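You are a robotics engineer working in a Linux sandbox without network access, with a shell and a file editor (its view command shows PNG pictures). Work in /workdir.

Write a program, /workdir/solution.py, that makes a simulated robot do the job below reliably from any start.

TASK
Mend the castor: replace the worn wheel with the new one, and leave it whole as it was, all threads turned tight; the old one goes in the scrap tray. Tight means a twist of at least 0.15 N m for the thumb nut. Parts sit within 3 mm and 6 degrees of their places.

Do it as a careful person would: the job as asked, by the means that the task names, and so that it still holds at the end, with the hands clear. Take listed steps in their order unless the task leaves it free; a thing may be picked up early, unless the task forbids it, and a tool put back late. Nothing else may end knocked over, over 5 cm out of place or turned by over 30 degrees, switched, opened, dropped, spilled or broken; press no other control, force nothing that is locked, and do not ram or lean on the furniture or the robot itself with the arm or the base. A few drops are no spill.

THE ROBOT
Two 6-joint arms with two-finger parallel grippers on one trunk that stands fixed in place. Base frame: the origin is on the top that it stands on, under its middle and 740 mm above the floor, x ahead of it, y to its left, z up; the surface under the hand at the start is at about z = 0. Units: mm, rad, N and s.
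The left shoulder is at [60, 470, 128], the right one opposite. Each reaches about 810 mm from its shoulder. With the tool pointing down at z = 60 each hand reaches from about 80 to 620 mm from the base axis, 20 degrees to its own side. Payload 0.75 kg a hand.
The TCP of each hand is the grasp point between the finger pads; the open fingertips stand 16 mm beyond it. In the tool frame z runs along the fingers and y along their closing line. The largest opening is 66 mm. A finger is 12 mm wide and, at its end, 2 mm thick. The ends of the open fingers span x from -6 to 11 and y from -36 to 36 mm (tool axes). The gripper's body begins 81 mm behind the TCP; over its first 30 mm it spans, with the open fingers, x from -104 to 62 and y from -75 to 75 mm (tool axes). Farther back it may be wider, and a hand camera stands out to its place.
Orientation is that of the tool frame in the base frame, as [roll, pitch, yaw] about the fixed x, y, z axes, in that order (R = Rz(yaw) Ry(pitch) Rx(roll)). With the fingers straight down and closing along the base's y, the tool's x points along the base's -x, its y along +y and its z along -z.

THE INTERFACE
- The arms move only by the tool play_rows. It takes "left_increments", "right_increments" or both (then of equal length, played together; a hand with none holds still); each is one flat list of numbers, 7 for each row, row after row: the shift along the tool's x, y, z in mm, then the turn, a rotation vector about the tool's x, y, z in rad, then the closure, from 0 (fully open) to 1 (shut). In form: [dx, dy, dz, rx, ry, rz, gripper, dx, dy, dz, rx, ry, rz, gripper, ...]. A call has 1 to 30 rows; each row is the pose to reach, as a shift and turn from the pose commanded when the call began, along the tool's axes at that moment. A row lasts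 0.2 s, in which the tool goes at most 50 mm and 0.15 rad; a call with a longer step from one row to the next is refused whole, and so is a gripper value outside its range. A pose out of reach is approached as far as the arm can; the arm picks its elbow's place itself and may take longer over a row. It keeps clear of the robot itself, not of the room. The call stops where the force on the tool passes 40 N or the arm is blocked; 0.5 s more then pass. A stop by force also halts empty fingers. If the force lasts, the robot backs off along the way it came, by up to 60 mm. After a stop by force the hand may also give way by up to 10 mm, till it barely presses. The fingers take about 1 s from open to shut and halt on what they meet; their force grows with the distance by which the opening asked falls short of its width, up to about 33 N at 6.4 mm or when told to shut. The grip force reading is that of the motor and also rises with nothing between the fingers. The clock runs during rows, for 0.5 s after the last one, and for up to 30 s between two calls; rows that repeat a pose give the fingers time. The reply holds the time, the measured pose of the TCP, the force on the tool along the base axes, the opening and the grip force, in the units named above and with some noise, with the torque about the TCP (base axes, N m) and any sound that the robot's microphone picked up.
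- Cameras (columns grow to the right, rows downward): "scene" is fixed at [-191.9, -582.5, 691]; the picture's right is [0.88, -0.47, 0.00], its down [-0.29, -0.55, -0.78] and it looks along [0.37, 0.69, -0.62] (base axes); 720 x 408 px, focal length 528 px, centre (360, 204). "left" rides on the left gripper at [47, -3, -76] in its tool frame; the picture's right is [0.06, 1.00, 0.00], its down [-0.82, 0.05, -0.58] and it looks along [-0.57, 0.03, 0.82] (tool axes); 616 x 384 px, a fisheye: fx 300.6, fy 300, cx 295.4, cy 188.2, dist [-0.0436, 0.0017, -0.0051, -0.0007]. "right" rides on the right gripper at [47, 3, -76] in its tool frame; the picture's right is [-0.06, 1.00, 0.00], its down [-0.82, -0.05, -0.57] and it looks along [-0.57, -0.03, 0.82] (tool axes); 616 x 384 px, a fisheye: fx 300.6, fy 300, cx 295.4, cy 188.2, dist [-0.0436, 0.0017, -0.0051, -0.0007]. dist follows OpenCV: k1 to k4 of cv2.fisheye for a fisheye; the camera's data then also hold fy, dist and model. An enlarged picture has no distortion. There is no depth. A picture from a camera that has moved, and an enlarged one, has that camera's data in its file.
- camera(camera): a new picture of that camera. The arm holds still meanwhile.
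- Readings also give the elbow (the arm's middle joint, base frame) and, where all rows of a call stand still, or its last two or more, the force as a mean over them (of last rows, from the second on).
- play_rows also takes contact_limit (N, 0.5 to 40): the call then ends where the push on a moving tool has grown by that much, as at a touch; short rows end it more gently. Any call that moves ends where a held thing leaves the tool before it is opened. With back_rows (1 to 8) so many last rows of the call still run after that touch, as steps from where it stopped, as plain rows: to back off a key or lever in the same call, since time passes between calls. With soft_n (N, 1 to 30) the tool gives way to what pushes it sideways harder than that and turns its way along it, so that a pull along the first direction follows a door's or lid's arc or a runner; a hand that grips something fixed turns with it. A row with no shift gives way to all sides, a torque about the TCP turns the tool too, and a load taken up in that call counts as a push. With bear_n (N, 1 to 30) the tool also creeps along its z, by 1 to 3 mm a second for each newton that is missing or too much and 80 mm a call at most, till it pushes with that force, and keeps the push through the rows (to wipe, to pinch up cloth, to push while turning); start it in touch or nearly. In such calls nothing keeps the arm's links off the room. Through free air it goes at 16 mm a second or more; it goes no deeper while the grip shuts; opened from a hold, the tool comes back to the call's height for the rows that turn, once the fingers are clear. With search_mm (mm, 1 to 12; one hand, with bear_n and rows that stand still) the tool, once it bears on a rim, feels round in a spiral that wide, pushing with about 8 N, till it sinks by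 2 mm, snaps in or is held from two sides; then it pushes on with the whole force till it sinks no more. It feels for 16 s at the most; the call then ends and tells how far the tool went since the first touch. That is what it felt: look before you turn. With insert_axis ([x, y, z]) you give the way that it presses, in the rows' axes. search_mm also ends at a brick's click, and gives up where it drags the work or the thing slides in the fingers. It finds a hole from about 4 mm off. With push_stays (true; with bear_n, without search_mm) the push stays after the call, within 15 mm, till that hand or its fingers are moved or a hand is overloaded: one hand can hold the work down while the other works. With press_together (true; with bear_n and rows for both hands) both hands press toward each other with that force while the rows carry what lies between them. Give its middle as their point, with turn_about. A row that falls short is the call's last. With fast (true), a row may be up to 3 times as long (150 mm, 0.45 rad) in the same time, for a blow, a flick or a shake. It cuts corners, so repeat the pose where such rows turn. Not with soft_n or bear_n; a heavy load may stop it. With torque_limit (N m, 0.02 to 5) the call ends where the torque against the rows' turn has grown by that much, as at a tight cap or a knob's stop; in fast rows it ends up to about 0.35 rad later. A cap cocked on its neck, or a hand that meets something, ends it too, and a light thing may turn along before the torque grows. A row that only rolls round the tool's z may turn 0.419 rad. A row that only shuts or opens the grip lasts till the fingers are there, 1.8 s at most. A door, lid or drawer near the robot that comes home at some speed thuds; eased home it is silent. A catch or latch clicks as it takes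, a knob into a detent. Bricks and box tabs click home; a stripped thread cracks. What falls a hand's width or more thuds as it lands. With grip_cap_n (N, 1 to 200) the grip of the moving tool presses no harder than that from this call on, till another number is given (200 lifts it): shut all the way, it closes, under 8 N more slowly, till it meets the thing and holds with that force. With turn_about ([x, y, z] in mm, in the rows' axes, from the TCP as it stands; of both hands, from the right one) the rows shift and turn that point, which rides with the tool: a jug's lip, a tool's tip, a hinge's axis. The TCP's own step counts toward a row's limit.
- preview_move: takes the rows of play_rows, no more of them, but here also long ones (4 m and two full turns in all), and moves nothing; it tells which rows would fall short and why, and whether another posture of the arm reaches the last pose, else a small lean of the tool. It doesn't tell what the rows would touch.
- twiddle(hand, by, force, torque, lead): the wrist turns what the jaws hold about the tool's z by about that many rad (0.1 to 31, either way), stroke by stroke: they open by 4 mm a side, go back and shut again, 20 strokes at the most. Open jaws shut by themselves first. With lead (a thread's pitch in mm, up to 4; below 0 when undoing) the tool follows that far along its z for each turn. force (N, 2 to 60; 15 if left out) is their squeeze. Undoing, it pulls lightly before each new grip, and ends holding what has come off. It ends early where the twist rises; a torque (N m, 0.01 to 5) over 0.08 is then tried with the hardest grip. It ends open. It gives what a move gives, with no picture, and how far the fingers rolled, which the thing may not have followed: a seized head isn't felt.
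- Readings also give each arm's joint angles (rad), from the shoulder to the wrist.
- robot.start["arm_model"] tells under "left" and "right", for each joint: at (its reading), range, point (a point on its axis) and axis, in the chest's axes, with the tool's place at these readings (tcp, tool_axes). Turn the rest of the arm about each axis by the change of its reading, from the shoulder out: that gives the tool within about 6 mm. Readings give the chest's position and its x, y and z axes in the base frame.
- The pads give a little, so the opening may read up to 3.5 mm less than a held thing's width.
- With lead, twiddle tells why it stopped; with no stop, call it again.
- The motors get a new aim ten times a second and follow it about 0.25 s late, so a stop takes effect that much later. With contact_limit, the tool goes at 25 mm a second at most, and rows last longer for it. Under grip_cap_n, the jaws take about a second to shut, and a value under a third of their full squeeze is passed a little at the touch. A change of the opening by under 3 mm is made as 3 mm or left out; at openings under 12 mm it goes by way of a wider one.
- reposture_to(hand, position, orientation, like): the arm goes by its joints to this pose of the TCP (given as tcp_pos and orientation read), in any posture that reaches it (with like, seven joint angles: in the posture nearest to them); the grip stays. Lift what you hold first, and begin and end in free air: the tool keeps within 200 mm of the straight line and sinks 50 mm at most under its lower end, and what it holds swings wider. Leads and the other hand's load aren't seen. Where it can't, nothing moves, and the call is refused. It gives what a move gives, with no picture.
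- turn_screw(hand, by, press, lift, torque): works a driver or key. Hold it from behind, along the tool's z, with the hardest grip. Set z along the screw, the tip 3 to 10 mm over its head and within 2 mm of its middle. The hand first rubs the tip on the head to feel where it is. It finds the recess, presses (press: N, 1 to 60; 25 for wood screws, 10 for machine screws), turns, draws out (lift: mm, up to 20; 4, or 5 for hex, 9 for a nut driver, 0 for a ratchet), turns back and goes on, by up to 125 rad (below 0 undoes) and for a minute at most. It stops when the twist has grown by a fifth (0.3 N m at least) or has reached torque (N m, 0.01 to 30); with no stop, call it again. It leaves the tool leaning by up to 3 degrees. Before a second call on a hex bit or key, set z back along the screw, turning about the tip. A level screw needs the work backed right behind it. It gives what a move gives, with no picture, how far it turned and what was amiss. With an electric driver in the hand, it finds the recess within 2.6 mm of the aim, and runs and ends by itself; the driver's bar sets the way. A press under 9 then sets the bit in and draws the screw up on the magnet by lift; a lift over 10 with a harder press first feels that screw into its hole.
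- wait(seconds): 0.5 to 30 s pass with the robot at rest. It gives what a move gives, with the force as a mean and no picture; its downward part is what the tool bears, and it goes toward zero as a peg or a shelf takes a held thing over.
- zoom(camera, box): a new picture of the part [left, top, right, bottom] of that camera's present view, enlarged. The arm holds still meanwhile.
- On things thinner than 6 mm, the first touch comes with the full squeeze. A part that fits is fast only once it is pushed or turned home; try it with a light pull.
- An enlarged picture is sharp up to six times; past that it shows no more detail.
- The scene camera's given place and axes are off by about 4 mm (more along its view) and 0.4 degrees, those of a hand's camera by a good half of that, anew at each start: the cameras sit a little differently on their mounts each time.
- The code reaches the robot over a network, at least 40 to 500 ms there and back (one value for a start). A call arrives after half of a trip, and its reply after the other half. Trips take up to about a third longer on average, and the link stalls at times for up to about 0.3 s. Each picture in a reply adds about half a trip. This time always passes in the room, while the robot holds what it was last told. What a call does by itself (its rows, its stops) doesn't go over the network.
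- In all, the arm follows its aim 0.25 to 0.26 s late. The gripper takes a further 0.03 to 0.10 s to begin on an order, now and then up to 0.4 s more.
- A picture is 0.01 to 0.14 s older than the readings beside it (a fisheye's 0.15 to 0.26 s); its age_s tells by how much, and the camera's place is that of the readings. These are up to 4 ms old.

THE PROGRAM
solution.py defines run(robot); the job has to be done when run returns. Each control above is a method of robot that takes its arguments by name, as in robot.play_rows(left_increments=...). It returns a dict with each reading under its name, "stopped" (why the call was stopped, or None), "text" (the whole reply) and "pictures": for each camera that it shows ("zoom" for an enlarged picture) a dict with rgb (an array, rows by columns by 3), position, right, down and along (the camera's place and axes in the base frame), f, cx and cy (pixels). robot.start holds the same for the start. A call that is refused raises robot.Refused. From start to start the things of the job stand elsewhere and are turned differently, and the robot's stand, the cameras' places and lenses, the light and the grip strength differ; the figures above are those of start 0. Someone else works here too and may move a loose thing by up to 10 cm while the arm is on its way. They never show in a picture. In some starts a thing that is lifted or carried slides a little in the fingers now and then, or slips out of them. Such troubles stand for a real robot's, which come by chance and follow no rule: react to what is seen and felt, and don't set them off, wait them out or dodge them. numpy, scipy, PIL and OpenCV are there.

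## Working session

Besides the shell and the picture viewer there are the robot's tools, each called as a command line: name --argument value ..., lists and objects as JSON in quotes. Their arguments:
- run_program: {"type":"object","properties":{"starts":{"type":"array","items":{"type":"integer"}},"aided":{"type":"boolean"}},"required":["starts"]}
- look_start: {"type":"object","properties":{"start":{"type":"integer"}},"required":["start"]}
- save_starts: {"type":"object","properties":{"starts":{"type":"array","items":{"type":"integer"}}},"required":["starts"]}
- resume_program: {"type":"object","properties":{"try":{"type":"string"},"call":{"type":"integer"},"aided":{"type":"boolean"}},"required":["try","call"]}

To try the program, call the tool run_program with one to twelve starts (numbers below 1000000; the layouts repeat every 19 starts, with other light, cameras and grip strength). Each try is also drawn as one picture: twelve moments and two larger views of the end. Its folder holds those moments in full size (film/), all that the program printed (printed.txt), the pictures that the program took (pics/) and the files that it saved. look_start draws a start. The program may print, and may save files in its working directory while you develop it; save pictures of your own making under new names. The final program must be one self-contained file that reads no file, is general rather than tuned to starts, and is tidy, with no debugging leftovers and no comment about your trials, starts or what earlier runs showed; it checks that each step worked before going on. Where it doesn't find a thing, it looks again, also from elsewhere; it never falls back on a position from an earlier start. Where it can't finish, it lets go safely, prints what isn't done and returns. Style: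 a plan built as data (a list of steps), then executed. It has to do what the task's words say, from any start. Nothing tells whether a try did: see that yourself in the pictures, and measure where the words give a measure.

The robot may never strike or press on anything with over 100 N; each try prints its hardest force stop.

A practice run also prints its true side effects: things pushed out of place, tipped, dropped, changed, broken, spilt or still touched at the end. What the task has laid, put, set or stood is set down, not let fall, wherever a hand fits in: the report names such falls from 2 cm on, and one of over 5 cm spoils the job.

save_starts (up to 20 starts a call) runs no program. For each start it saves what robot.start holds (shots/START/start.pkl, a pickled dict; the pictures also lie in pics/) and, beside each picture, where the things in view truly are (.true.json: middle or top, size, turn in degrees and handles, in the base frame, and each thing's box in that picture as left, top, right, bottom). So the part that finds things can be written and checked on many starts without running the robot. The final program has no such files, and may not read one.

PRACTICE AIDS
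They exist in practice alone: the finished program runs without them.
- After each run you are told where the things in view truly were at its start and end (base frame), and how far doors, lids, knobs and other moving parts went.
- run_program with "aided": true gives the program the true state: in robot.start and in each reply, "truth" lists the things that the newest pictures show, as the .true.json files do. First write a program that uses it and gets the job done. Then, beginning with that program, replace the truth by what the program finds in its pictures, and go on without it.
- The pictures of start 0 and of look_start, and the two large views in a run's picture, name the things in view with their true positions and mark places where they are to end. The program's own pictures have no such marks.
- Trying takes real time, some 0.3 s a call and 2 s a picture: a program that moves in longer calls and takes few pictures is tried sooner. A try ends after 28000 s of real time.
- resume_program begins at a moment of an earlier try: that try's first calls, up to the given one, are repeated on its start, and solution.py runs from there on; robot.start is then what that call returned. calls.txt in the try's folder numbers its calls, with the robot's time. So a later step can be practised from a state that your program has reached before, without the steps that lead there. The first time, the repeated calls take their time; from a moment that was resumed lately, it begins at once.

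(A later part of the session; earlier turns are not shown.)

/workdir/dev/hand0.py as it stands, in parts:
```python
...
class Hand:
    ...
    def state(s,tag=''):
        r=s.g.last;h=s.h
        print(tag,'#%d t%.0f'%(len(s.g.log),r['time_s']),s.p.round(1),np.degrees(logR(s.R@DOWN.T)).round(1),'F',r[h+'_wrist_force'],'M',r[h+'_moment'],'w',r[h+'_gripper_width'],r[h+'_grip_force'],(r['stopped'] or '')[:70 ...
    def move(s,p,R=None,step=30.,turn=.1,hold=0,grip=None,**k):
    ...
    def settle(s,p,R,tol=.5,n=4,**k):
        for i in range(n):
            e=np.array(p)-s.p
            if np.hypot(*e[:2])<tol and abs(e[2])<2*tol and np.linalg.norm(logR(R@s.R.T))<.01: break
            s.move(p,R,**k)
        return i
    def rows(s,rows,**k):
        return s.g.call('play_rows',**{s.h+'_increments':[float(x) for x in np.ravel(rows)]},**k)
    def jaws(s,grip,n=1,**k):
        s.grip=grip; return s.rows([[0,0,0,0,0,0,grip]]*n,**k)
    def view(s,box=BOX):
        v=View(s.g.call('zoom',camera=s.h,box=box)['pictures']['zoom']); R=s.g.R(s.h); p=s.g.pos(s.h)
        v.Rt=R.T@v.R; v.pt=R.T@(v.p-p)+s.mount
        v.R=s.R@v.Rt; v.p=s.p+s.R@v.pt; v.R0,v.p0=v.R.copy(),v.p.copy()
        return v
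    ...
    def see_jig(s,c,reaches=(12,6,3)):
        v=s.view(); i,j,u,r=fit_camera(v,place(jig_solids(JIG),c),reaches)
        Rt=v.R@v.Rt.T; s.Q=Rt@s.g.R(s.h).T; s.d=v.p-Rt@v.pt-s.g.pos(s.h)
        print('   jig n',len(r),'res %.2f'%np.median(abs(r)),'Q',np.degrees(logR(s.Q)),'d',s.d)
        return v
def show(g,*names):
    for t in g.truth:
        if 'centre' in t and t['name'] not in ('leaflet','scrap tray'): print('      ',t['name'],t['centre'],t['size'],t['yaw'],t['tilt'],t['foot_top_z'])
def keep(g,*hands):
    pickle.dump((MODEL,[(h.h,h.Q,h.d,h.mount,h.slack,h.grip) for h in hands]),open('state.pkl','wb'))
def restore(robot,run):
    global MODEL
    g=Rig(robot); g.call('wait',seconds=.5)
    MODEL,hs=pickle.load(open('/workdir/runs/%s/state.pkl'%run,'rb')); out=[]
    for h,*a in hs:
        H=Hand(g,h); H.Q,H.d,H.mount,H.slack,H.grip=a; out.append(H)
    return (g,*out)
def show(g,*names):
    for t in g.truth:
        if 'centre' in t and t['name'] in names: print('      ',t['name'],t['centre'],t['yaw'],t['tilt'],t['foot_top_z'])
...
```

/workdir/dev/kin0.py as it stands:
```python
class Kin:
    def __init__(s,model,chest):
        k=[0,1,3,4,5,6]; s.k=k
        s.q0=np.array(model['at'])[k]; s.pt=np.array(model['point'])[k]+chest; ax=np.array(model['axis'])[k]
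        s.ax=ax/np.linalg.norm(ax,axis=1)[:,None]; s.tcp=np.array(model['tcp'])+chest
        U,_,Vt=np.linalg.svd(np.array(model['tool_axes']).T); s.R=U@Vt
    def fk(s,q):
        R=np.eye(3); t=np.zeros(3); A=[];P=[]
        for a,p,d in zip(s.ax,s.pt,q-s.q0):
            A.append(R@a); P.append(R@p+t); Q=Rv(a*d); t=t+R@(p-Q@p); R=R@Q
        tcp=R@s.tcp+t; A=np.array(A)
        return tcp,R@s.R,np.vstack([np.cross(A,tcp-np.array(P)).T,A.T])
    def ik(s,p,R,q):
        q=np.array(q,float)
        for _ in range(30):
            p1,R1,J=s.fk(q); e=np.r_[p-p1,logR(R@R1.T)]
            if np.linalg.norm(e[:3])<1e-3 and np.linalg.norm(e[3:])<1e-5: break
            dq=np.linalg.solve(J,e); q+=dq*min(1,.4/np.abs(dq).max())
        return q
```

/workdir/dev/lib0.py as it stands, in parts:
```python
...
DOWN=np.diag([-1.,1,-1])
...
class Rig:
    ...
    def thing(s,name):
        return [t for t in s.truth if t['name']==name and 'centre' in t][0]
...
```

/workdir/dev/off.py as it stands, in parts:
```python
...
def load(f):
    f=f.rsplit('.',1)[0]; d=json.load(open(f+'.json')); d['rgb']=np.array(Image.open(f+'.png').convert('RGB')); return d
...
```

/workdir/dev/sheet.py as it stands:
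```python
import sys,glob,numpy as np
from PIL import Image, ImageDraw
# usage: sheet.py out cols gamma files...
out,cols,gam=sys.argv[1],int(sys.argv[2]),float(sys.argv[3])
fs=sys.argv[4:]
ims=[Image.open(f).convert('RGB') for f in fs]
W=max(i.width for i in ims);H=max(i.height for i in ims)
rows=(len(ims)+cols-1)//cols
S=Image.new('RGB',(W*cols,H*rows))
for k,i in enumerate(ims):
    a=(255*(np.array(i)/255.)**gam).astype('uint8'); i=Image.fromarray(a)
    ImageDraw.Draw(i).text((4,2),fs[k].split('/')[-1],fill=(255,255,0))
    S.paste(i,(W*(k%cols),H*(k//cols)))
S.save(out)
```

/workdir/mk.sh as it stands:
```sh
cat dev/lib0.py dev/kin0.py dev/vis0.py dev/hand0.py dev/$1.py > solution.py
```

```bash
cd /workdir; head -c 4500 runs/018_start3/printed.txt
```

```text
[{'name': 'new wheel', 'centre': [240.0, -20.0, 63.0], 'size': [58.0, 57.0, 22.0], 'yaw': -46.0, 'tilt': 0, 'foot_top_z': [52.0, 74.0]}, {'name': 'spacer', 'centre': [240.0, -20.0, 78.0], 'size': [31.0, 29.0, 8.0], 'yaw': -71.0, 'tilt': 0, 'foot_top_z': [74.0, 82.0]}, {'name': 'thumb nut', 'centre': [240.0, -20.0, 89.0], 'size': [26.0, 25.0, 11.0], 'yaw': -106.0, 'tilt': 0, 'foot_top_z': [83.0, 94.0]}, {'name': 'hub cap', 'centre': [217.0, -149.0, 13.0], 'size': [40.0, 38.0, 25.0], 'yaw': -90.0, 'tilt': 0, 'foot_top_z': [0.0, 25.0]}, {'name': 'worn wheel', 'centre': [240.0, -280.0, 15.0], 'size': [58.0, 57.0, 22.0], 'yaw': -87.0, 'tilt': 0, 'foot_top_z': [4.0, 26.0]}, {'name': 'scrap tray', 'top': [240.0, -280.0, 4.0], 'size': [144.0, 114.0], 'yaw': -89.0}, {'name': 'leaflet', 'centre': [497.0, 86.0, 133.0], 'size': [420.0, 193.0, 265.0], 'yaw': -77.0, 'tilt': 0, 'foot_top_z': [0.0, 265.0]}, {'name': 'scrap tray', 'centre': [240.0, -280.0, 20.0], 'size': [160.0, 130.0, 40.0], 'yaw': -89.0, 'tilt': 0, 'foot_top_z':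 [0.0, 40.0]}]
a #2 t505 [241.7 -22.9 101.2] [ -0.4  -0.4 -22.7] F [2.4, 4.2, -0.3] M [-0.14, 0.03, 0.02] w 24.0 33.0  
       thumb nut [240.0, -20.0, 88.0] 119.0 0 [83.0, 94.0]
b #5 t510 [237.5 -18.4 103. ] [ -0.2  -0.6 114.5] F [2.3, 6.2, -0.2] M [-0.14, 0.12, 0.0] w 24.0 33.0  
step #6 t511 [238.  -18.3 103. ] [  0.   -0.7 107.1] F [2.5, 6.1, -0.1] M [-0.22, 0.02, 0.04] w 24.0 32.9  
     -0.611 [(107.0, [83.0, 94.0])]
step #7 t512 [238.6 -18.2 102.9] [ 0.  -0.9 98.9] F [3.2, 7.4, -0.2] M [-0.21, 0.0, 0.07] w 24.0 32.7  
     -0.469 [(99.0, [83.0, 94.0])]
step #8 t514 [239.1 -18.2 102.9] [ 0.1 -0.9 90.7] F [2.4, 4.0, -3.5] M [0.14, -0.08, 0.03] w 24.0 33.2  
     -0.326 [(90.0, [83.0, 94.0])]
step #9 t515 [239.9 -18.2 102.8] [ 0.2 -0.8 82.9] F [2.7, 5.2, -1.1] M [-0.02, -0.2, 0.06] w 24.0 32.8  
     -0.192 [(83.0, [83.0, 94.0])]
step #10 t516 [240.4 -18.3 102.8] [ 0.2 -0.9 74.5] F [1.2, 2.1, -5.7] M [0.31, -0.08, 0.03] w 24.0 33.2  
     -0.045 [(74.0, [83.0, 94.0])]
step #11 t518 [240.7 -18.6 103. ] [ 0.3 -0.9 67. ] F [1.8, 3.3, -3.5] M [0.14, -0.33, 0.05] w 24.0 32.6  
     0.086 [(67.0, [83.0, 94.0])]
step #12 t519 [241.2 -18.9 103. ] [ 0.3 -0.8 58.9] F [1.3, 1.5, -3.6] M [0.17, -0.31, 0.13] w 24.0 32.9  
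     0.225 [(59.0, [83.0, 94.0])]
step #13 t520 [241.9 -19.2 102.9] [ 0.3 -0.7 51.5] F [1.8, 1.5, -5.0] M [0.23, -0.25, 0.17] w 24.0 33.4  
     0.353 [(51.0, [82.0, 94.0])]
step #14 t521 [242.2 -19.6 102.9] [ 0.3 -0.7 43.9] F [2.6, 0.8, -3.9] M [0.19, -0.27, 0.29] w 24.0 33.2  
     0.485 [(44.0, [82.0, 93.0])]
step #15 t523 [242.4 -19.9 102.9] [ 0.2 -0.7 36.1] F [0.6, 2.4, -2.9] M [0.15, -0.27, 0.28] w 24.0 32.9  
     0.621 [(37.0, [82.0, 93.0])]
step #16 t524 [242.6 -20.3 102.9] [ 0.1 -0.7 29.5] F [3.6, 4.0, 0.3] M [-0.03, -0.01, 0.52] w 24.3 32.8  
     0.737 [(35.0, [82.0, 93.0])]
step #17 t525 [242.5 -20.9 103.1] [ 0.  -0.7 20.1] F [2.1, 0.9, -0.8] M [0.09, -0.1, 0.36] w 24.8 33.0  
     0.899 [(35.0, [82.0, 93.0])]
step #18 t527 [242.4 -21.4 103.2] [-0.1 -0.6 11.3] F [1.7, 1.4, 0.8] M [0.0, -0.07, 0.25] w 24.6 33.0  
     1.056 [(35.0, [82.0, 93.0])]
step #19 t528 [241.9 -22.  103.2] [-0.1 -0.3  2.3] F [2.1, 1.8, 0.5] M [-0.11, 0.15, 0.05] w 24.0 33.1  
     1.21 [(35.0, [82.0, 93.0])]
step #20 t529 [243.  -22.3 103.4] [-0.1 -0.6 -3.2] F [2.5, 2.4, 0.6] M [-0.11, 0.05, 0.37] w 24.0 32.9  
     1.307 [(35.0, [82.0, 93.0])]
step #21 t530 [243.3 -22.8 103.3] [ -0.1  -0.6 -11.2] F [3.2, 3.9, 1.6] M [-0.31, 0.01, 0.5] w 24.6 33.0  
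     1.442 [(35.0, [82.0, 93.0])]
step #22 t532 [244.  -23.5 103.4] [ -0.   -0.6 -20.1] F [2.8, 0.2, -0.6] M [-0.27, -0.02, 0.3] w 24.8 33.5  
     1.597 [(35.0, [82.0, 93.0])]
step #23 t533 [243.8 -24.6 103.4] [ -0.3  -0.5 -29. ] F [1.9, -1.9, 0.2] M [-0.21, -0.04, 0.18] w 24.3 32.8  
     1.752 [(35.0, [82.0, 93.0])]
step #24 t534 [242.4 -24.4 103.4] [ -0.3  -0.3 -36.8] F [0.1, -3.6, 0.0] M [-0.18, 0.11, 0.25] w 24.0 33.1  
     1.89 [(35.0, [82.0, 93.0])]
step #25 t536 [241.2 -23.7 103.5] [ -0.3  -0.5 -43.3] F [-0.4, -7.0, 0.1] M [0.01, 0.05, 0.48] w 24.3 33.3  
     2.007 [(35.0, [82.0, 93.0])]
step #26 t537 [239.9 -22.9 103.4] [ -0.2  -0.3 -51.9] F [0.1, -5.4, 0.1] M [-0.05, 0.1, 0.33] w 24.8 33.5  
     2.157 [(35.0, [82.0, 93.0])]
step #27 t538 [239.2 -21.9 103.4] [  0.   -0.3 -60.8] F [0.7, -1.5, -0.3] M [-0.19, 0.05, 0.21] w 24.6 32.9  
     2.316 [(35.0, [82.0, 93.0])]
step #28 t540 [238.7 -20.5 103.7] [  0.3  -0.2 -68.9] F [-0.4, 0.9, -0.3] M [-0.11, 0.09, 0
```

```bash
cd /workdir; cat > dev/e15.py <<'EOF'
def run(robot):
    g,L,H=restore(robot,'018_start3'); c=np.array([240,-20,0.])
    def V(n): return np.array(g.thing(n)['centre'])*[1,1,0]
    H.jaws(.3); show(g,'thumb nut'); H.move(c+[0,0,140],H.R,step=10); H.move(c+[0,0,140],DOWN); H.see_jig(c); show(g,'thumb nut')
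    w=V('hub cap'); o=np.array([2.,0,0])
    H.move(w+[0,0,140],DOWN,grip=0); H.settle(w+o+[0,0,60],DOWN,tol=1,step=20); H.view(); H.settle(w+o+[0,0,24],DOWN,tol=1,step=5); H.state('at')
    H.jaws(1); H.state(); H.view()
    for z in (40,150):
        H.move(w+[0,0,z],DOWN,step=10); H.state(); show(g,'hub cap')
    H.move(c+[0,0,150],DOWN,step=15); H.state(); H.see_jig(c); show(g,'hub cap')
    H.settle(c+o+[0,0,128],DOWN,n=6); H.see_jig(c); H.state('over'); show(g,'hub cap')
    keep(g,L,H)
    for i in range(22):
        r=H.rows([[0,0,2.,0,0,0,1]]*3); H.state('step'); show(g,'hub cap')
        if r['right_wrist_force'][2]>30 or r['stopped']: break
    H.jaws(0); H.move(c+[0,0,140],DOWN,step=10); H.see_jig(c); show(g,'hub cap')
    print(g.truth)
EOF
sh mk.sh e15
```

```text
(no output)
```

resume_program --try "018_start3" --call 375 --aided true

```text
start 3: the program ran to its end; ended at 587 s after 51 calls; force stops 0; side effects: none; picture: runs/019_start3/film.png
truly, at the start (base frame, mm): new wheel middle [212.0, 132.0, 11.0], turned -49.0 degrees; hub cap middle [240.0, -20.0, 87.0], turned -90.0 degrees; worn wheel middle [240.0, -20.0, 63.0], turned -90.0 degrees; scrap tray top [240.0, -260.0, 4.0], turned -90.0 degrees; leaflet middle [497.0, 86.0, 133.0], turned -77.0 degrees; scrap tray middle [240.0, -260.0, 20.0], turned -90.0 degrees
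truly, at the end (base frame, mm): new wheel middle [240.0, -20.0, 63.0], turned -46.0 degrees; spacer middle [239.0, -20.0, 78.0], turned -69.0 degrees; thumb nut middle [240.0, -20.0, 88.0], turned 35.0 degrees; hub cap middle [238.0, -21.0, 89.0], turned -68.0 degrees; worn wheel middle [240.0, -280.0, 15.0], turned -87.0 degrees; scrap tray top [240.0, -280.0, 4.0], turned -89.0 degrees; leaflet middle [497.0, 86.0, 133.0], turned -77.0 degrees; scrap tray middle [240.0, -280.0, 20.0], turned -89.0 degrees
.8, 4.2, 0.9] M [-0.15, 0.02, -0.02] w 37.5 32.5  
       hub cap [242.0, -20.0, 102.0] -74.0 1 [89.0, 115.0]
step #41 t575 [243.1 -19.6 111. ] [ 1.1 -0.4 -0.1] F [0.9, 2.6, 1.1] M [-0.13, 0.07, -0.03] w 37.5 32.6  
       hub cap [242.0, -19.0, 102.0] -74.0 1 [89.0, 115.0]
step #42 t576 [243.3 -19.1 110.1] [ 1.3 -0.4 -0.1] F [-0.2, 1.5, 1.2] M [-0.16, 0.05, -0.02] w 37.5 32.9  
       hub cap [242.0, -19.0, 101.0] -74.0 1 [88.0, 114.0]
step #43 t577 [243.1 -19.5 107.1] [ 1.3 -0.4 -0.1] F [0.7, 1.2, 1.9] M [-0.17, 0.05, -0.01] w 37.5 32.5  
       hub cap [242.0, -19.0, 98.0] -74.0 1 [84.0, 111.0]
step #44 t579 [243.5 -19.3 106.2] [ 1.4 -0.5 -0.1] F [0.2, 1.1, 2.9] M [-0.13, 0.05, 0.01] w 37.5 32.9  
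       hub cap [242.0, -19.0, 97.0] -74.0 1 [84.0, 110.0]
step #45 t580 [243.3 -19.  105.5] [ 1.5 -0.5 -0.1] F [-0.2, 0.6, 2.5] M [-0.14, 0.02, -0.06] w 37.5 32.8  
       hub cap [242.0, -19.0, 96.0] -74.0 2 [83.0, 109.0]
step #46 t581 [243.3 -19.3 104.5] [ 1.5 -0.5 -0.1] F [-0.3, -0.3, 5.7] M [-0.21, 0.08, -0.02] w 37.5 32.7  
       hub cap [242.0, -19.0, 95.0] -74.0 1 [82.0, 108.0]
step #47 t583 [243.5 -18.9 104.5] [ 1.6 -0.5 -0.1] F [0.1, 0.8, 9.8] M [-0.32, 0.17, 0.0] w 37.5 32.7  
       hub cap [242.0, -19.0, 95.0] -74.0 2 [82.0, 108.0]
step #48 t584 [243.6 -18.4 104.2] [ 1.8 -0.6 -0.1] F [0.1, -0.2, 12.1] M [-0.39, 0.19, -0.02] w 37.5 32.1  
       hub cap [243.0, -18.0, 95.0] -74.0 2 [81.0, 108.0]
   jig n 564 res 0.11 Q [1.2  1.04 3.38] d [-4.26  2.77 -1.73]
       hub cap [238.0, -21.0, 89.0] -68.0 0 [76.0, 101.0]
[{'name': 'new wheel', 'centre': [240.0, -20.0, 63.0], 'size': [58.0, 57.0, 22.0], 'yaw': -46.0, 'tilt': 0, 'foot_top_z': [52.0, 74.0]}, {'name': 'spacer', 'centre': [239.0, -20.0, 78.0], 'size': [31.0, 29.0, 8.0], 'yaw': -69.0, 'tilt': 0, 'foot_top_z': [74.0, 82.0]}, {'name': 'thumb nut', 'centre': [240.0, -20.0, 88.0], 'size': [26.0, 25.0, 11.0], 'yaw': 35.0, 'tilt': 0, 'foot_top_z': [82.0, 93.0]}, {'name': 'hub cap', 'centre': [238.0, -21.0, 89.0], 'size': [40.0, 38.0, 25.0], 'yaw': -68.0, 'tilt': 0, 'foot_top_z': [76.0, 101.0]}, {'name': 'worn wheel', 'centre': [240.0, -280.0, 15.0], 'size': [58.0, 57.0, 22.0], 'yaw': -87.0, 'tilt': 0, 'foot_top_z': [4.0, 26.0]}, {'name': 'leaflet', 'centre': [497.0, 86.0, 133.0], 'size': [420.0, 193.0, 265.0], 'yaw': -77.0, 'tilt': 0, 'foot_top_z': [0.0, 265.0]}, {'name': 'scrap tray', 'centre': [240.0, -280.0, 20.0], 'size': [160.0, 130.0, 40.0], 'yaw': -89.0, 'tilt': 0, 'foot_top_z': [0.0, 40.0]}]
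```

```bash
cd /workdir; head -c 3500 runs/019_start3/printed.txt
```

```text
       thumb nut [240.0, -20.0, 88.0] 35.0 0 [82.0, 93.0]
   jig n 484 res 0.11 Q [1.18 0.92 3.43] d [-4.4   2.7  -1.47]
       thumb nut [240.0, -20.0, 88.0] 35.0 0 [82.0, 93.0]
at #13 t540 [ 218.6 -148.4   23.5] [ 0.4 -0.1 -0.1] F [0.3, 1.7, 2.8] M [-0.12, 0.1, -0.04] w 65.9 0.0  
 #14 t541 [ 218.2 -148.9   22.1] [ 0.  -0.  -0.1] F [-0.9, -0.2, 5.2] M [-0.1, 0.02, -0.04] w 38.9 32.6  
 #16 t543 [ 216.8 -151.8   37.7] [-0.3  0.1  0.2] F [0.6, 1.2, -3.8] M [0.12, -0.1, 0.0] w 38.9 32.9  
       hub cap [216.0, -152.0, 28.0] -90.0 0 [15.0, 41.0]
 #17 t546 [ 216.2 -149.8  150.2] [-0.1 -0.1  0.2] F [0.4, 1.1, -3.6] M [0.15, -0.06, 0.01] w 37.5 32.8  
       hub cap [214.0, -149.0, 141.0] -75.0 0 [128.0, 153.0]
 #18 t549 [241.  -19.5 151.4] [ 0.1 -0.1  0.2] F [-2.0, -7.2, -2.6] M [0.1, -0.08, 0.05] w 37.5 32.0  
   jig n 399 res 0.11 Q [1.17 1.   3.47] d [-4.03  2.37 -1.66]
       hub cap [240.0, -19.0, 142.0] -74.0 0 [129.0, 154.0]
   jig n 499 res 0.11 Q [1.14 0.98 3.37] d [-4.19  2.62 -1.56]
over #26 t555 [241.9 -20.5 126.2] [-0.3 -0.  -0.1] F [1.1, 2.6, -2.6] M [0.09, -0.12, 0.01] w 37.5 32.7  
       hub cap [240.0, -21.0, 117.0] -75.0 0 [104.0, 129.0]
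step #27 t556 [241.8 -20.3 126.5] [-0.2 -0.  -0.1] F [2.5, 4.4, -0.9] M [-0.1, -0.01, -0.05] w 37.5 32.2  
       hub cap [240.0, -20.0, 117.0] -75.0 0 [105.0, 130.0]
step #28 t558 [242.1 -19.6 127.2] [ 0.  -0.1 -0.1] F [0.6, 4.5, 0.1] M [-0.12, 0.01, 0.0] w 37.5 32.7  
       hub cap [241.0, -20.0, 118.0] -75.0 0 [105.0, 130.0]
step #29 t559 [242.7 -18.6 127.2] [ 0.3 -0.2 -0.1] F [2.1, 6.0, -0.2] M [-0.14, 0.02, -0.01] w 37.5 32.7  
       hub cap [241.0, -19.0, 118.0] -74.0 0 [105.0, 130.0]
step #30 t560 [242.5 -19.1 125. ] [ 0.3 -0.2 -0.1] F [2.5, 6.5, 1.1] M [-0.17, 0.03, -0.05] w 37.5 32.7  
       hub cap [241.0, -19.0, 115.0] -74.0 0 [103.0, 128.0]
step #31 t562 [242.7 -18.9 123.9] [ 0.4 -0.2 -0.1] F [2.6, 6.9, 0.6] M [-0.16, 0.04, -0.01] w 37.5 32.7  
       hub cap [241.0, -19.0, 114.0] -74.0 0 [102.0, 127.0]
step #32 t563 [242.3 -19.4 121.6] [ 0.5 -0.2 -0.1] F [2.8, 7.5, 0.2] M [-0.15, 0.01, 0.05] w 37.5 32.3  
       hub cap [241.0, -19.0, 112.0] -74.0 1 [99.0, 125.0]
step #33 t564 [242.4 -19.  121.6] [ 0.6 -0.3 -0.1] F [2.5, 4.8, 0.7] M [-0.2, 0.02, 0.0] w 37.5 32.9  
       hub cap [241.0, -19.0, 112.0] -74.0 1 [99.0, 125.0]
step #34 t566 [242.5 -19.4 119.1] [ 0.6 -0.2 -0.1] F [1.8, 5.9, 1.0] M [-0.13, -0.01, -0.02] w 37.5 32.5  
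       hub cap [241.0, -19.0, 110.0] -74.0 1 [97.0, 122.0]
step #35 t567 [242.5 -19.1 118.5] [ 0.7 -0.3 -0.1] F [1.9, 3.7, 0.6] M [-0.17, 0.05, 0.02] w 37.5 32.8  
       hub cap [241.0, -19.0, 109.0] -74.0 1 [96.0, 122.0]
step #36 t568 [242.5 -19.6 116. ] [ 0.7 -0.3 -0.1] F [1.0, 5.6, 0.6] M [-0.17, 0.02, -0.01] w 37.5 32.9  
       hub cap [241.0, -20.0, 106.0] -74.0 1 [94.0, 119.0]
step #37 t570 [242.5 -19.4 115. ] [ 0.8 -0.3 -0.1] F [1.6, 4.6, 0.5] M [-0.15, 0.02, -0.04] w 37.5 32.4  
       hub cap [241.0, -19.0, 106.0] -74.0 1 [93.0, 119.0]
step #38 t571 [242.3 -19.8 113. ] [ 0.8 -0.3 -0.1] F [1.7, 3.6, 1.7] M [-0.16, 0.01, 0.0] w 37.5 32.9  
       hub cap [241.0, -20.0, 103.0] -74.0 1 [91.0, 116.0]
step #39 t572 [242.5 -19.7 112.4] [ 1.  -0.4 -0.1] F [1.2, 4.8, 1.6] M [-0.21, 0.06, -0.04] w 37.5 32.4  
       hub cap [241.0, -19.0, 103.0] -74.0 1 [90.0, 116.0]
step #40 t573 [242.9 -19.8 111.2] [ 1.  -0.4 -0.1] F [0.8, 4.2, 0.9] M [-0.15, 0.02, -0.02] w 37.5 32.5  
       hub cap [242.0, -20.0, 102.0] -74.0 1 [89.0, 115.0]
step #41 t575 [243.
```

```bash
cd /workdir; tail -1 runs/019_start3/calls.txt; cat > dev/e16.py <<'EOF'
def run(robot):
    g,L,H=restore(robot,'019_start3'); c=np.array([240,-20,0.]); o=np.array([2.,0,0])
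    H.view([240,60,360,200])
    H.jaws(.8); H.settle(c+o+[0,0,123],DOWN,step=4); H.state('over'); H.move(c+o+[0,0,116],DOWN,step=2)
    for i in range(16):
        r=H.rows([[0,0,2.,0,0,0,H.grip]]*3); H.state('step'); show(g,'hub cap')
        if r['right_wrist_force'][2]>30 or r['stopped']: break
    H.move(c+[0,0,140],DOWN,step=10); H.jaws(0); H.see_jig(c); show(g,'hub cap'); H.view([240,60,360,200])
EOF
sh mk.sh e16
```

```text
426 587.1 s zoom
```

resume_program --try "019_start3" --call 426 --aided true

```text
start 3: the program ran to its end; ended at 619 s after 28 calls; force stops 0; side effects: none; picture: runs/020_start3/film.png
truly, at the start (base frame, mm): new wheel middle [212.0, 132.0, 11.0], turned -49.0 degrees; hub cap middle [240.0, -20.0, 87.0], turned -90.0 degrees; worn wheel middle [240.0, -20.0, 63.0], turned -90.0 degrees; scrap tray top [240.0, -260.0, 4.0], turned -90.0 degrees; leaflet middle [497.0, 86.0, 133.0], turned -77.0 degrees; scrap tray middle [240.0, -260.0, 20.0], turned -90.0 degrees
truly, at the end (base frame, mm): new wheel middle [240.0, -20.0, 63.0], turned -46.0 degrees; spacer middle [240.0, -20.0, 78.0], turned -70.0 degrees; thumb nut middle [240.0, -20.0, 88.0], turned 35.0 degrees; hub cap middle [240.0, -20.0, 87.0], turned -85.0 degrees; worn wheel middle [240.0, -280.0, 15.0], turned -87.0 degrees; scrap tray top [240.0, -280.0, 4.0], turned -89.0 degrees; leaflet middle [497.0, 86.0, 133.0], turned -77.0 degrees; scrap tray middle [240.0, -280.0, 20.0], turned -89.0 degrees
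02] w 13.2 0.1  
       hub cap [240.0, -20.0, 88.0] -85.0 0 [76.0, 101.0]
step #11 t599 [242.9 -19.1 115.1] [ 0.6 -0.2 -0.1] F [1.9, 6.8, 4.7] M [-0.21, 0.13, 0.0] w 13.2 0.3  
       hub cap [240.0, -19.0, 88.0] -85.0 0 [76.0, 101.0]
step #12 t600 [243.  -18.9 115.1] [ 0.7 -0.2 -0.1] F [1.9, 5.9, 6.2] M [-0.2, 0.13, -0.03] w 13.2 0.7  
       hub cap [240.0, -19.0, 88.0] -85.0 0 [76.0, 101.0]
step #13 t602 [243.  -19.3 115. ] [ 1.1 -0.4  0.1] F [2.1, 6.2, 8.4] M [-0.2, 0.16, -0.06] w 13.2 0.3  
       hub cap [240.0, -19.0, 88.0] -85.0 0 [76.0, 101.0]
step #14 t603 [243.1 -19.1 115.1] [ 1.2 -0.4  0.1] F [1.2, 2.7, 7.4] M [-0.22, 0.21, 0.0] w 13.2 0.9  
       hub cap [240.0, -19.0, 88.0] -85.0 0 [76.0, 101.0]
step #15 t604 [243.1 -19.1 115. ] [ 1.3 -0.5  0.1] F [1.9, 3.4, 10.0] M [-0.22, 0.19, -0.01] w 13.5 1.3  
       hub cap [240.0, -19.0, 88.0] -85.0 0 [76.0, 101.0]
step #16 t605 [243.2 -19.  115. ] [ 1.4 -0.5  0.1] F [0.6, 0.3, 10.3] M [-0.24, 0.18, 0.0] w 13.5 1.1  
       hub cap [240.0, -19.0, 88.0] -85.0 0 [76.0, 101.0]
step #17 t607 [242.8 -19.4 114.2] [ 1.4 -0.5  0.1] F [-1.0, 0.8, 11.8] M [-0.26, 0.2, -0.02] w 13.8 2.4  ['heard: snap']
       hub cap [240.0, -20.0, 87.0] -85.0 0 [75.0, 100.0]
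step #18 t608 [242.8 -19.4 114.2] [ 1.6 -0.6  0.1] F [-0.8, 1.1, 13.5] M [-0.33, 0.18, -0.03] w 13.8 2.2  
       hub cap [240.0, -20.0, 87.0] -85.0 0 [75.0, 100.0]
step #19 t609 [242.8 -19.3 114.2] [ 1.9 -0.6  0.1] F [-0.8, -1.4, 15.5] M [-0.35, 0.24, 0.02] w 13.8 3.3  
       hub cap [240.0, -20.0, 87.0] -85.0 0 [75.0, 100.0]
step #20 t611 [242.8 -19.3 114.2] [ 1.9 -0.6  0.1] F [-3.1, -5.7, 14.9] M [-0.35, 0.21, 0.0] w 13.8 2.8  
       hub cap [240.0, -20.0, 87.0] -85.0 0 [75.0, 100.0]
step #21 t612 [242.8 -19.1 114.2] [ 2.  -0.6  0.2] F [-3.1, -4.2, 18.2] M [-0.39, 0.21, 0.01] w 14.3 3.9  
       hub cap [240.0, -20.0, 87.0] -85.0 0 [75.0, 100.0]
step #22 t613 [242.7 -19.2 114.2] [ 2.4 -0.8  0.2] F [-2.7, -4.3, 20.4] M [-0.42, 0.29, 0.0] w 14.0 4.0  
       hub cap [240.0, -20.0, 87.0] -85.0 0 [75.0, 100.0]
step #23 t614 [242.7 -19.2 114.2] [ 2.5 -0.9  0.2] F [-3.7, -4.6, 23.5] M [-0.42, 0.31, -0.01] w 14.3 3.8  
       hub cap [240.0, -20.0, 87.0] -85.0 0 [75.0, 100.0]
step #24 t616 [242.7 -19.1 114.2] [ 2.6 -0.9  0.2] F [-2.9, -6.1, 26.5] M [-0.49, 0.33, 0.0] w 14.6 4.4  
       hub cap [240.0, -20.0, 87.0] -85.0 0 [75.0, 100.0]
   jig n 599 res 0.12 Q [1.19 1.09 3.32] d [-4.26  2.52 -1.82]
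       hub cap [240.0, -20.0, 87.0] -85.0 0 [75.0, 100.0]
```

```bash
cd /workdir; python3 - <<'EOF'
import json,glob,numpy as np,pickle
for s in range(19):
    T={}
    for f in glob.glob(f'shots/{s}/pics/*.true.json'):
        d=json.load(open(f))
        for t in (d if isinstance(d,list) else d.get('things',d)):
            if 'centre' in t: T[t['name']]=t
    c=np.array(T['hub cap']['centre'][:2]) if 'hub cap' in T else None
    L=T.get('leaflet'); w=np.array(T['new wheel']['centre'][:2])
    a=np.radians(L['yaw']); u=np.array([np.cos(a),np.sin(a)]); n=np.array([-np.sin(a),np.cos(a)]); m=np.array(L['centre'][:2])
    st=pickle.load(open(f'shots/{s}/start.pkl','rb'))
    print(s,c,'leaf',m-c,L['yaw'],L['size'],'axle: front %.0f along %.0f'%(-(c-m)@n-96.5,(c-m)@u),'wheel: front %.0f along %.0f'%(-(w-m)@n-96.5,(w-m)@u), st['left_tcp_pos'],st['right_tcp_pos'])
print(st['arm_model']['left'])
print(st.keys())
EOF
python3 dev/sheet.py v/a.png 3 0.6 shots/{1,4,7,9,12,15,16,17,18}/pics/000_scene.png
```

```text
0 [190.  30.] leaf [236. 107.] -84.0 [420.0, 193.0, 265.0] axle: front 149 along 82 wheel: front 162 along -56 [269.1, 105.5, 292.3] [333.0, -116.6, 258.7]
1 [140.  30.] leaf [264. -66.] -93.0 [420.0, 193.0, 265.0] axle: front 171 along -52 wheel: front 129 along -224 [323.2, 141.5, 258.6] [340.3, -94.5, 258.1]
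2 [240.  80.] leaf [248.  44.] -90.0 [420.0, 193.0, 265.0] axle: front 152 along 44 wheel: front 246 along -150 [318.4, 271.6, 313.2] [348.7, -58.2, 257.2]
3 [240. -20.] leaf [257. 106.] -77.0 [420.0, 193.0, 265.0] axle: front 178 along 45 wheel: front 171 along -109 [343.7, 79.7, 257.6] [281.4, -214.1, 299.3]
4 [240. -20.] leaf [228. 123.] -86.0 [420.0, 193.0, 265.0] axle: front 140 along 107 wheel: front 256 along 85 [396.9, 470.0, 300.2] [314.4, -275.8, 306.5]Traceback (most recent call last):
  File "<stdin>", line 10, in <module>
TypeError: 'NoneType' object is not subscriptable
```

View /workdir/v/a.png

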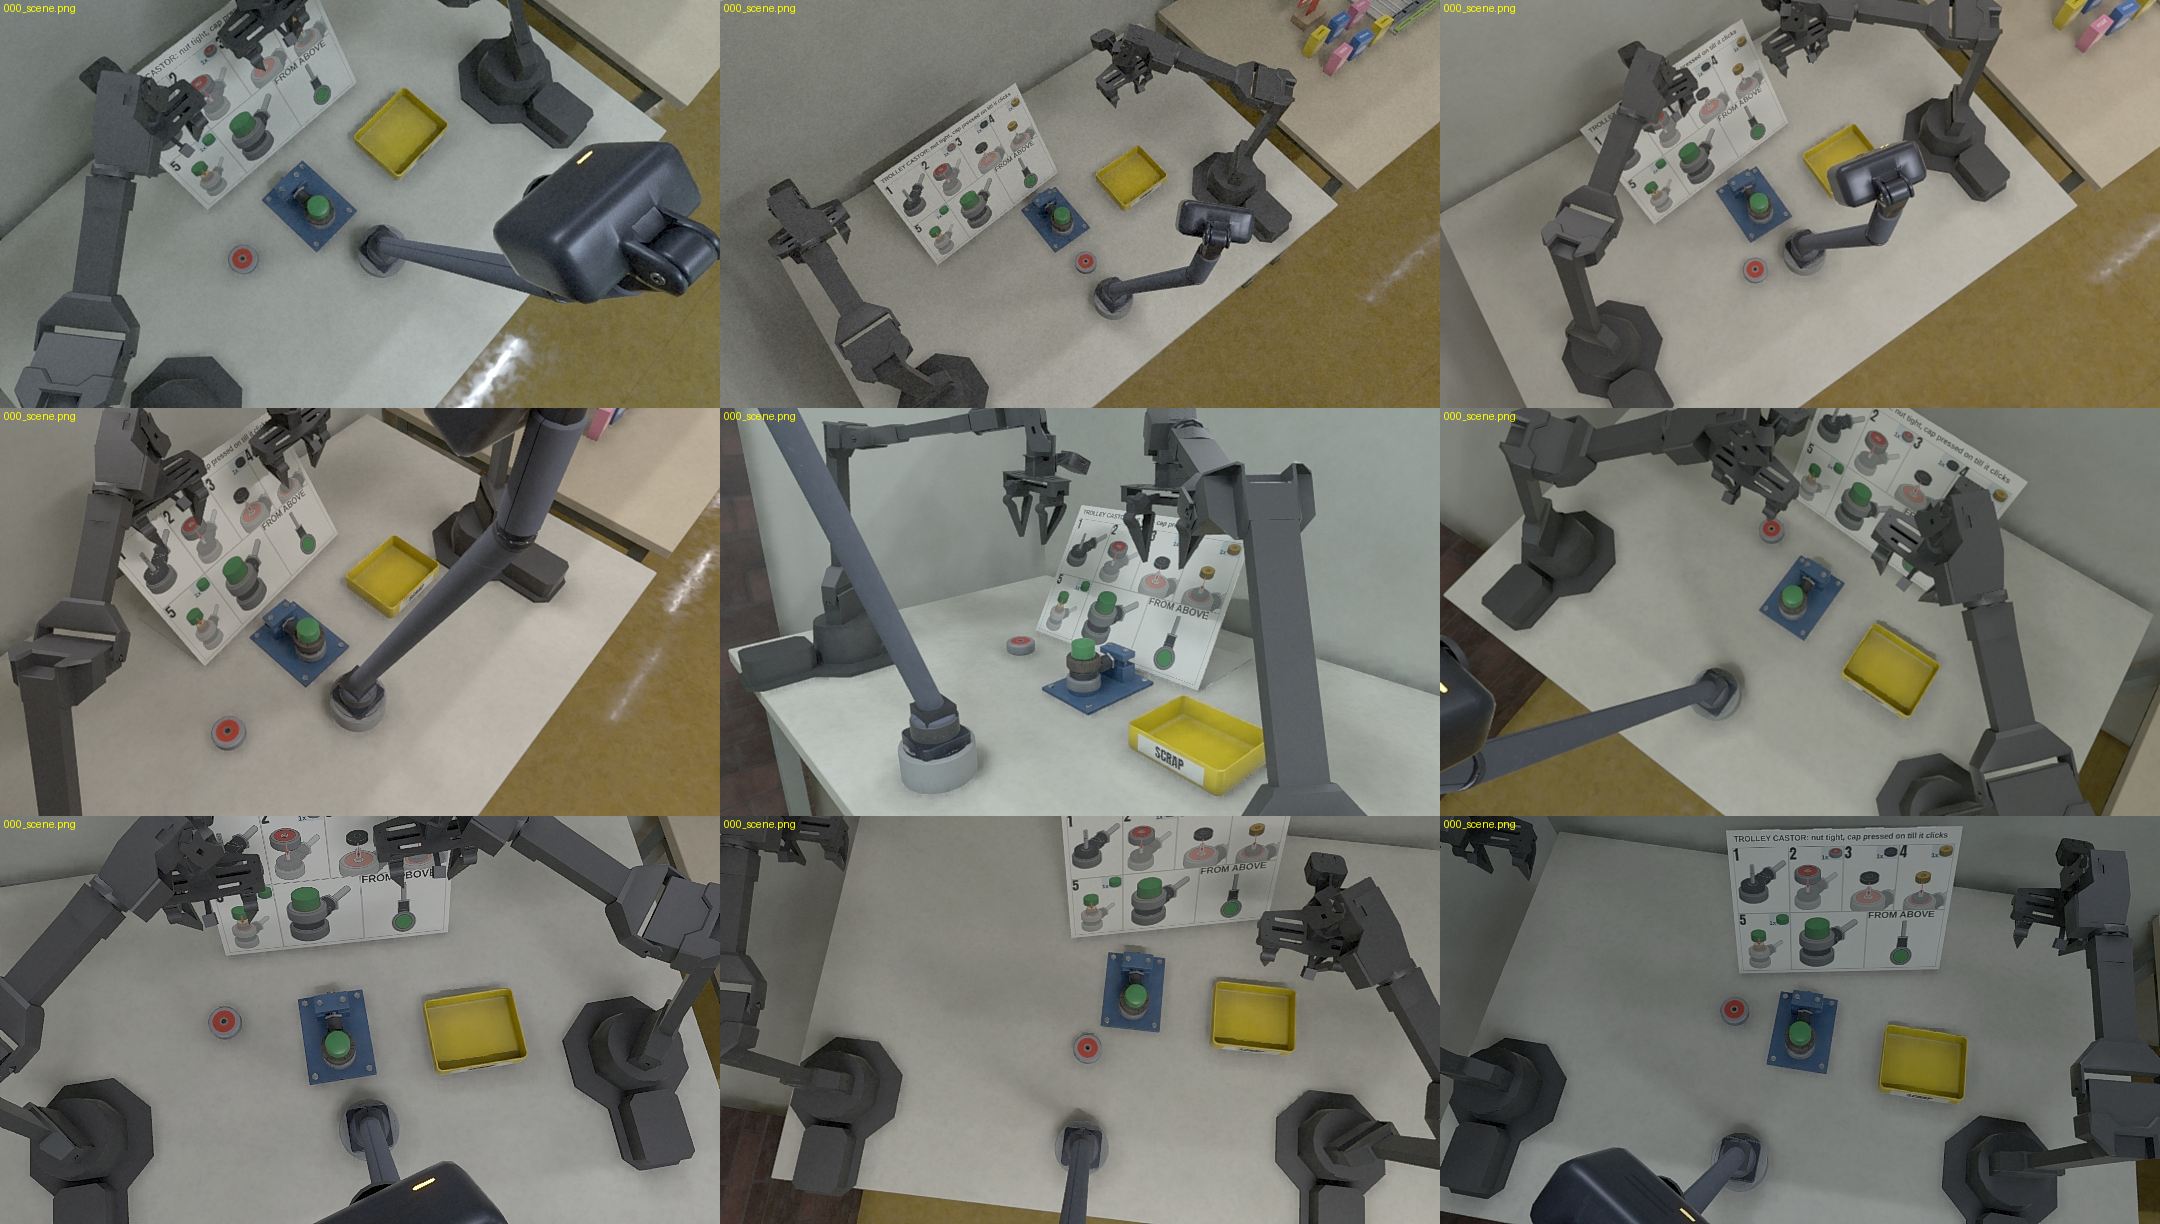

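```bash
cd /workdir; python3 - <<'EOF'
import json,glob,numpy as np,pickle
C={0:(190,30),1:(140,30),2:(240,80),3:(240,-20),4:(240,-20),5:(90,80),6:(140,30),7:(140,30),8:(290,-120),9:(140,-20),10:(240,-20),11:(190,-20),12:(290,30),13:(190,80),14:(240,30),15:(240,-20),16:(140,30),17:(290,-70),18:(240,-70)}
for s in range(19):
    T={}
    for f in glob.glob(f'shots/{s}/pics/*.true.json'):
        d=json.load(open(f))
        for t in (d if isinstance(d,list) else d.get('things',d)):
            if 'centre' in t: T[t['name']]=t
    c=np.array(C[s])
    L=T.get('leaflet'); w=np.array(T['new wheel']['centre'][:2])
    a=np.radians(L['yaw']); u=np.array([np.cos(a),np.sin(a)]); n=np.array([-np.sin(a),np.cos(a)]); m=np.array(L['centre'][:2])
    st=pickle.load(open(f'shots/{s}/start.pkl','rb'))
    print(s,c,'leaf',m-c,L['yaw'],'axle: front %.0f along %.0f'%(-(c-m)@n-96.5,(c-m)@u),'wheel: front %.0f along %.0f'%(-(w-m)@n-96.5,(w-m)@u), st['left_tcp_pos'],st['right_tcp_pos'],np.round(st['pictures']['scene']['position']),st['pictures']['scene']['f'])
print(st['arm_model']['left'])
print(st.keys(), st['pictures']['left'].keys())
EOF
ls runs/008_start15/pics runs/007_start5/pics runs/006_start5/pics | head -60
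```

```text
0 [190  30] leaf [236. 107.] -84.0 axle: front 149 along 82 wheel: front 162 along -56 [269.1, 105.5, 292.3] [333.0, -116.6, 258.7] [-192. -582.  691.] 527.7
1 [140  30] leaf [264. -66.] -93.0 axle: front 171 along -52 wheel: front 129 along -224 [323.2, 141.5, 258.6] [340.3, -94.5, 258.1] [-60. 133. 952.] 480.5
2 [240  80] leaf [248.  44.] -90.0 axle: front 152 along 44 wheel: front 246 along -150 [318.4, 271.6, 313.2] [348.7, -58.2, 257.2] [-54. 135. 999.] 466.8
3 [240 -20] leaf [257. 106.] -77.0 axle: front 178 along 45 wheel: front 171 along -109 [343.7, 79.7, 257.6] [281.4, -214.1, 299.3] [  39. -189.  983.] 456.4
4 [240 -20] leaf [228. 123.] -86.0 axle: front 140 along 107 wheel: front 256 along 85 [396.9, 470.0, 300.2] [314.4, -275.8, 306.5] [-274.  321. 1399.] 560.5
runs/006_start5/pics:
000_left.json
000_left.png
000_right.json
000_right.png
000_scene.json
000_scene.png

runs/007_start5/pics:
000_left.json
000_left.png
000_right.json
000_right.png
000_scene.json
000_scene.png

runs/008_start15/pics:
000_left.json
000_left.png
000_right.json
000_right.png
000_scene.json
000_scene.pngTraceback (most recent call last):
  File "<stdin>", line 11, in <module>
TypeError: 'NoneType' object is not subscriptable
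```

```bash
cd /workdir; python3 - <<'EOF'
import json,glob,numpy as np,pickle
C={0:(190,30),1:(140,30),2:(240,80),3:(240,-20),4:(240,-20),5:(90,80),6:(140,30),7:(140,30),8:(290,-120),9:(140,-20),10:(240,-20),11:(190,-20),12:(290,30),13:(190,80),14:(240,30),15:(240,-20),16:(140,30),17:(290,-70),18:(240,-70)}
for s in range(5,19):
    T={}
    for f in glob.glob(f'shots/{s}/pics/*.true.json'):
        d=json.load(open(f))
        for t in (d if isinstance(d,list) else d.get('things',d)):
            if 'centre' in t: T[t['name']]=t
    c=np.array(C[s])
    L=T.get('leaflet'); w=np.array(T['new wheel']['centre'][:2])
    st=pickle.load(open(f'shots/{s}/start.pkl','rb'))
    if L is None: print(s,'no leaflet',T.keys()); continue
    a=np.radians(L['yaw']); u=np.array([np.cos(a),np.sin(a)]); n=np.array([-np.sin(a),np.cos(a)]); m=np.array(L['centre'][:2])
    print(s,c,'leaf',m-c,L['yaw'],'axle: front %.0f along %.0f'%(-(c-m)@n-96.5,(c-m)@u),'wheel: front %.0f along %.0f'%(-(w-m)@n-96.5,(w-m)@u), st['left_tcp_pos'],st['right_tcp_pos'],np.round(st['pictures']['scene']['position']),st['pictures']['scene']['f'])
print(st['arm_model']['left'])
print(st.keys(), st['pictures']['left'].keys())
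EOF
python3 dev/sheet.py v/a.png 3 0.6 shots/{5,6,8,10,11,13,14,2,3}/pics/000_scene.png; python3 dev/sheet.py v/b.png 3 0.6 shots/{5,6,8}/pics/000_{left,right}.png
```

```text
5 no leaflet dict_keys(['new wheel', 'hub cap', 'worn wheel'])
6 [140  30] leaf [304.  24.] -84.0 axle: front 208 along -8 wheel: front 205 along -190 [315.6, 158.0, 259.2] [276.3, -83.5, 298.3] [-130. -215.  930.] 444.0
7 [140  30] leaf [243.  27.] -83.0 axle: front 148 along -3 wheel: front 246 along -101 [333.7, 113.5, 258.4] [299.6, -186.8, 259.3] [-291.  214. 1271.] 560.5
8 [ 290 -120] leaf [278.  11.] -86.0 axle: front 182 along -8 wheel: front 202 along -197 [300.5, 470.9, 325.0] [311.3, -279.6, 331.2] [ 143. -801.  680.] 472.1
9 [140 -20] leaf [248. -39.] -83.0 axle: front 145 along -69 wheel: front 131 along -281 [348.8, 56.6, 257.6] [303.1, -179.7, 259.2] [-251.  274.  840.] 497.0
10 [240 -20] leaf [321. -17.] -92.0 axle: front 225 along -6 wheel: front 278 along -256 [328.1, 128.8, 258.3] [311.7, -164.7, 259.0] [-170. -532.  748.] 548.5
11 [190 -20] leaf [269.  53.] -94.0 axle: front 168 along 72 wheel: front 185 along -212 [338.7, 96.8, 258.1] [311.8, -164.9, 286.6] [-204. -578.  707.] 531.5
12 [290  30] leaf [229.  85.] -86.0 axle: front 138 along 69 wheel: front 87 along -156 [306.0, 176.1, 259.5] [342.1, -87.7, 258.0] [-273. -587.  442.] 548.5
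13 [190  80] leaf [245. 103.] -75.0 axle: front 167 along 36 wheel: front 90 along -97 [281.1, 215.1, 295.0] [287.1, -33.0, 257.5] [-82. -38. 957.] 551.8
14 [240  30] leaf [287. -94.] -99.0 axle: front 202 along -48 wheel: front 149 along 44 [286.5, 30.6, 257.8] [291.3, -200.3, 283.9] [-1152. -1026.  1386.] 560.5
15 [240 -20] leaf [311. -38.] -94.0 axle: front 216 along -16 wheel: front 103 along -171 [277.5, 78.8, 290.9] [296.6, -193.4, 308.4] [ -11. -209.  944.] 454.8
16 [140  30] leaf [308. -33.] -93.0 axle: front 213 along -17 wheel: front 134 along -215 [311.7, 164.5, 258.8] [327.2, -130.9, 258.4] [-77.  26. 974.] 560.5
17 [290 -70] leaf [278. -43.] -77.0 axle: front 165 along -104 wheel: front 240 along -204 [396.8, 471.3, 293.3] [304.6, -286.7, 298.9] [ -38.   -2. 1100.] 560.5
18 [240 -70] leaf [276. -35.] -79.0 axle: front 168 along -87 wheel: front 88 along -217 [396.1, 469.5, 254.7] [395.7, -442.2, 260.0] [-126. -126. 1068.] 560.5
{'at': [0.00279, -0.06423, 0.0, 1.55788, -0.00157, 1.66417, 0.00227], 'range': [[-3.05433, 3.05433], [-1.81514, 1.22173], [0.0, 0.0], [0.03491, 3.10669], [-3.05433, 3.05433], [-1.8326, 2.19911], [-3.05433, 3.05433]], 'point': [[60.0, 470.0, -48.0], [60.0, 470.0, 0.0], [60.0, 470.0, 0.0], [100.2, 469.9, 303.2], [299.6, 469.3, 318.7], [399.3, 469.0, 326.4], [397.6, 469.2, 221.6]], 'axis': [[0.0, 0.0, -1.0], [0.0028, 1.0, 0.0], [0.0, 0.0, 0.0], [0.0028, 1.0, 0.0], [-0.997, 0.0028, -0.0771], [0.0027, 1.0, 0.0015], [0.0162, -0.0015, 0.9999]], 'slides': [False, False, False, False, False, False, False], 'tcp': [396.1, 469.3, 126.7], 'tool_axes': [[-0.9999, -0.0004, 0.0154], [-0.0004, 1.0, 0.0016], [-0.0154, 0.0015, -0.9999]]}
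dict_keys(['stopped', 'text', 'time_s', 'left_tcp_pos', 'left_orientation', 'left_wrist_force', 'left_moment', 'left_gripper_width', 'left_grip_force', 'left_joint angles', 'left_elbow', 'right_tcp_pos', 'right_orientation', 'right_wrist_force', 'right_moment', 'right_gripper_width', 'right_grip_force', 'right_joint angles', 'right_elbow', 'chest position', 'chest axes', 'pictures', 'arm_model']) dict_keys(['position', 'right', 'down', 'along', 'f', 'cx', 'cy', 'fy', 'dist', 'model', 'age_s', 'rgb'])
```

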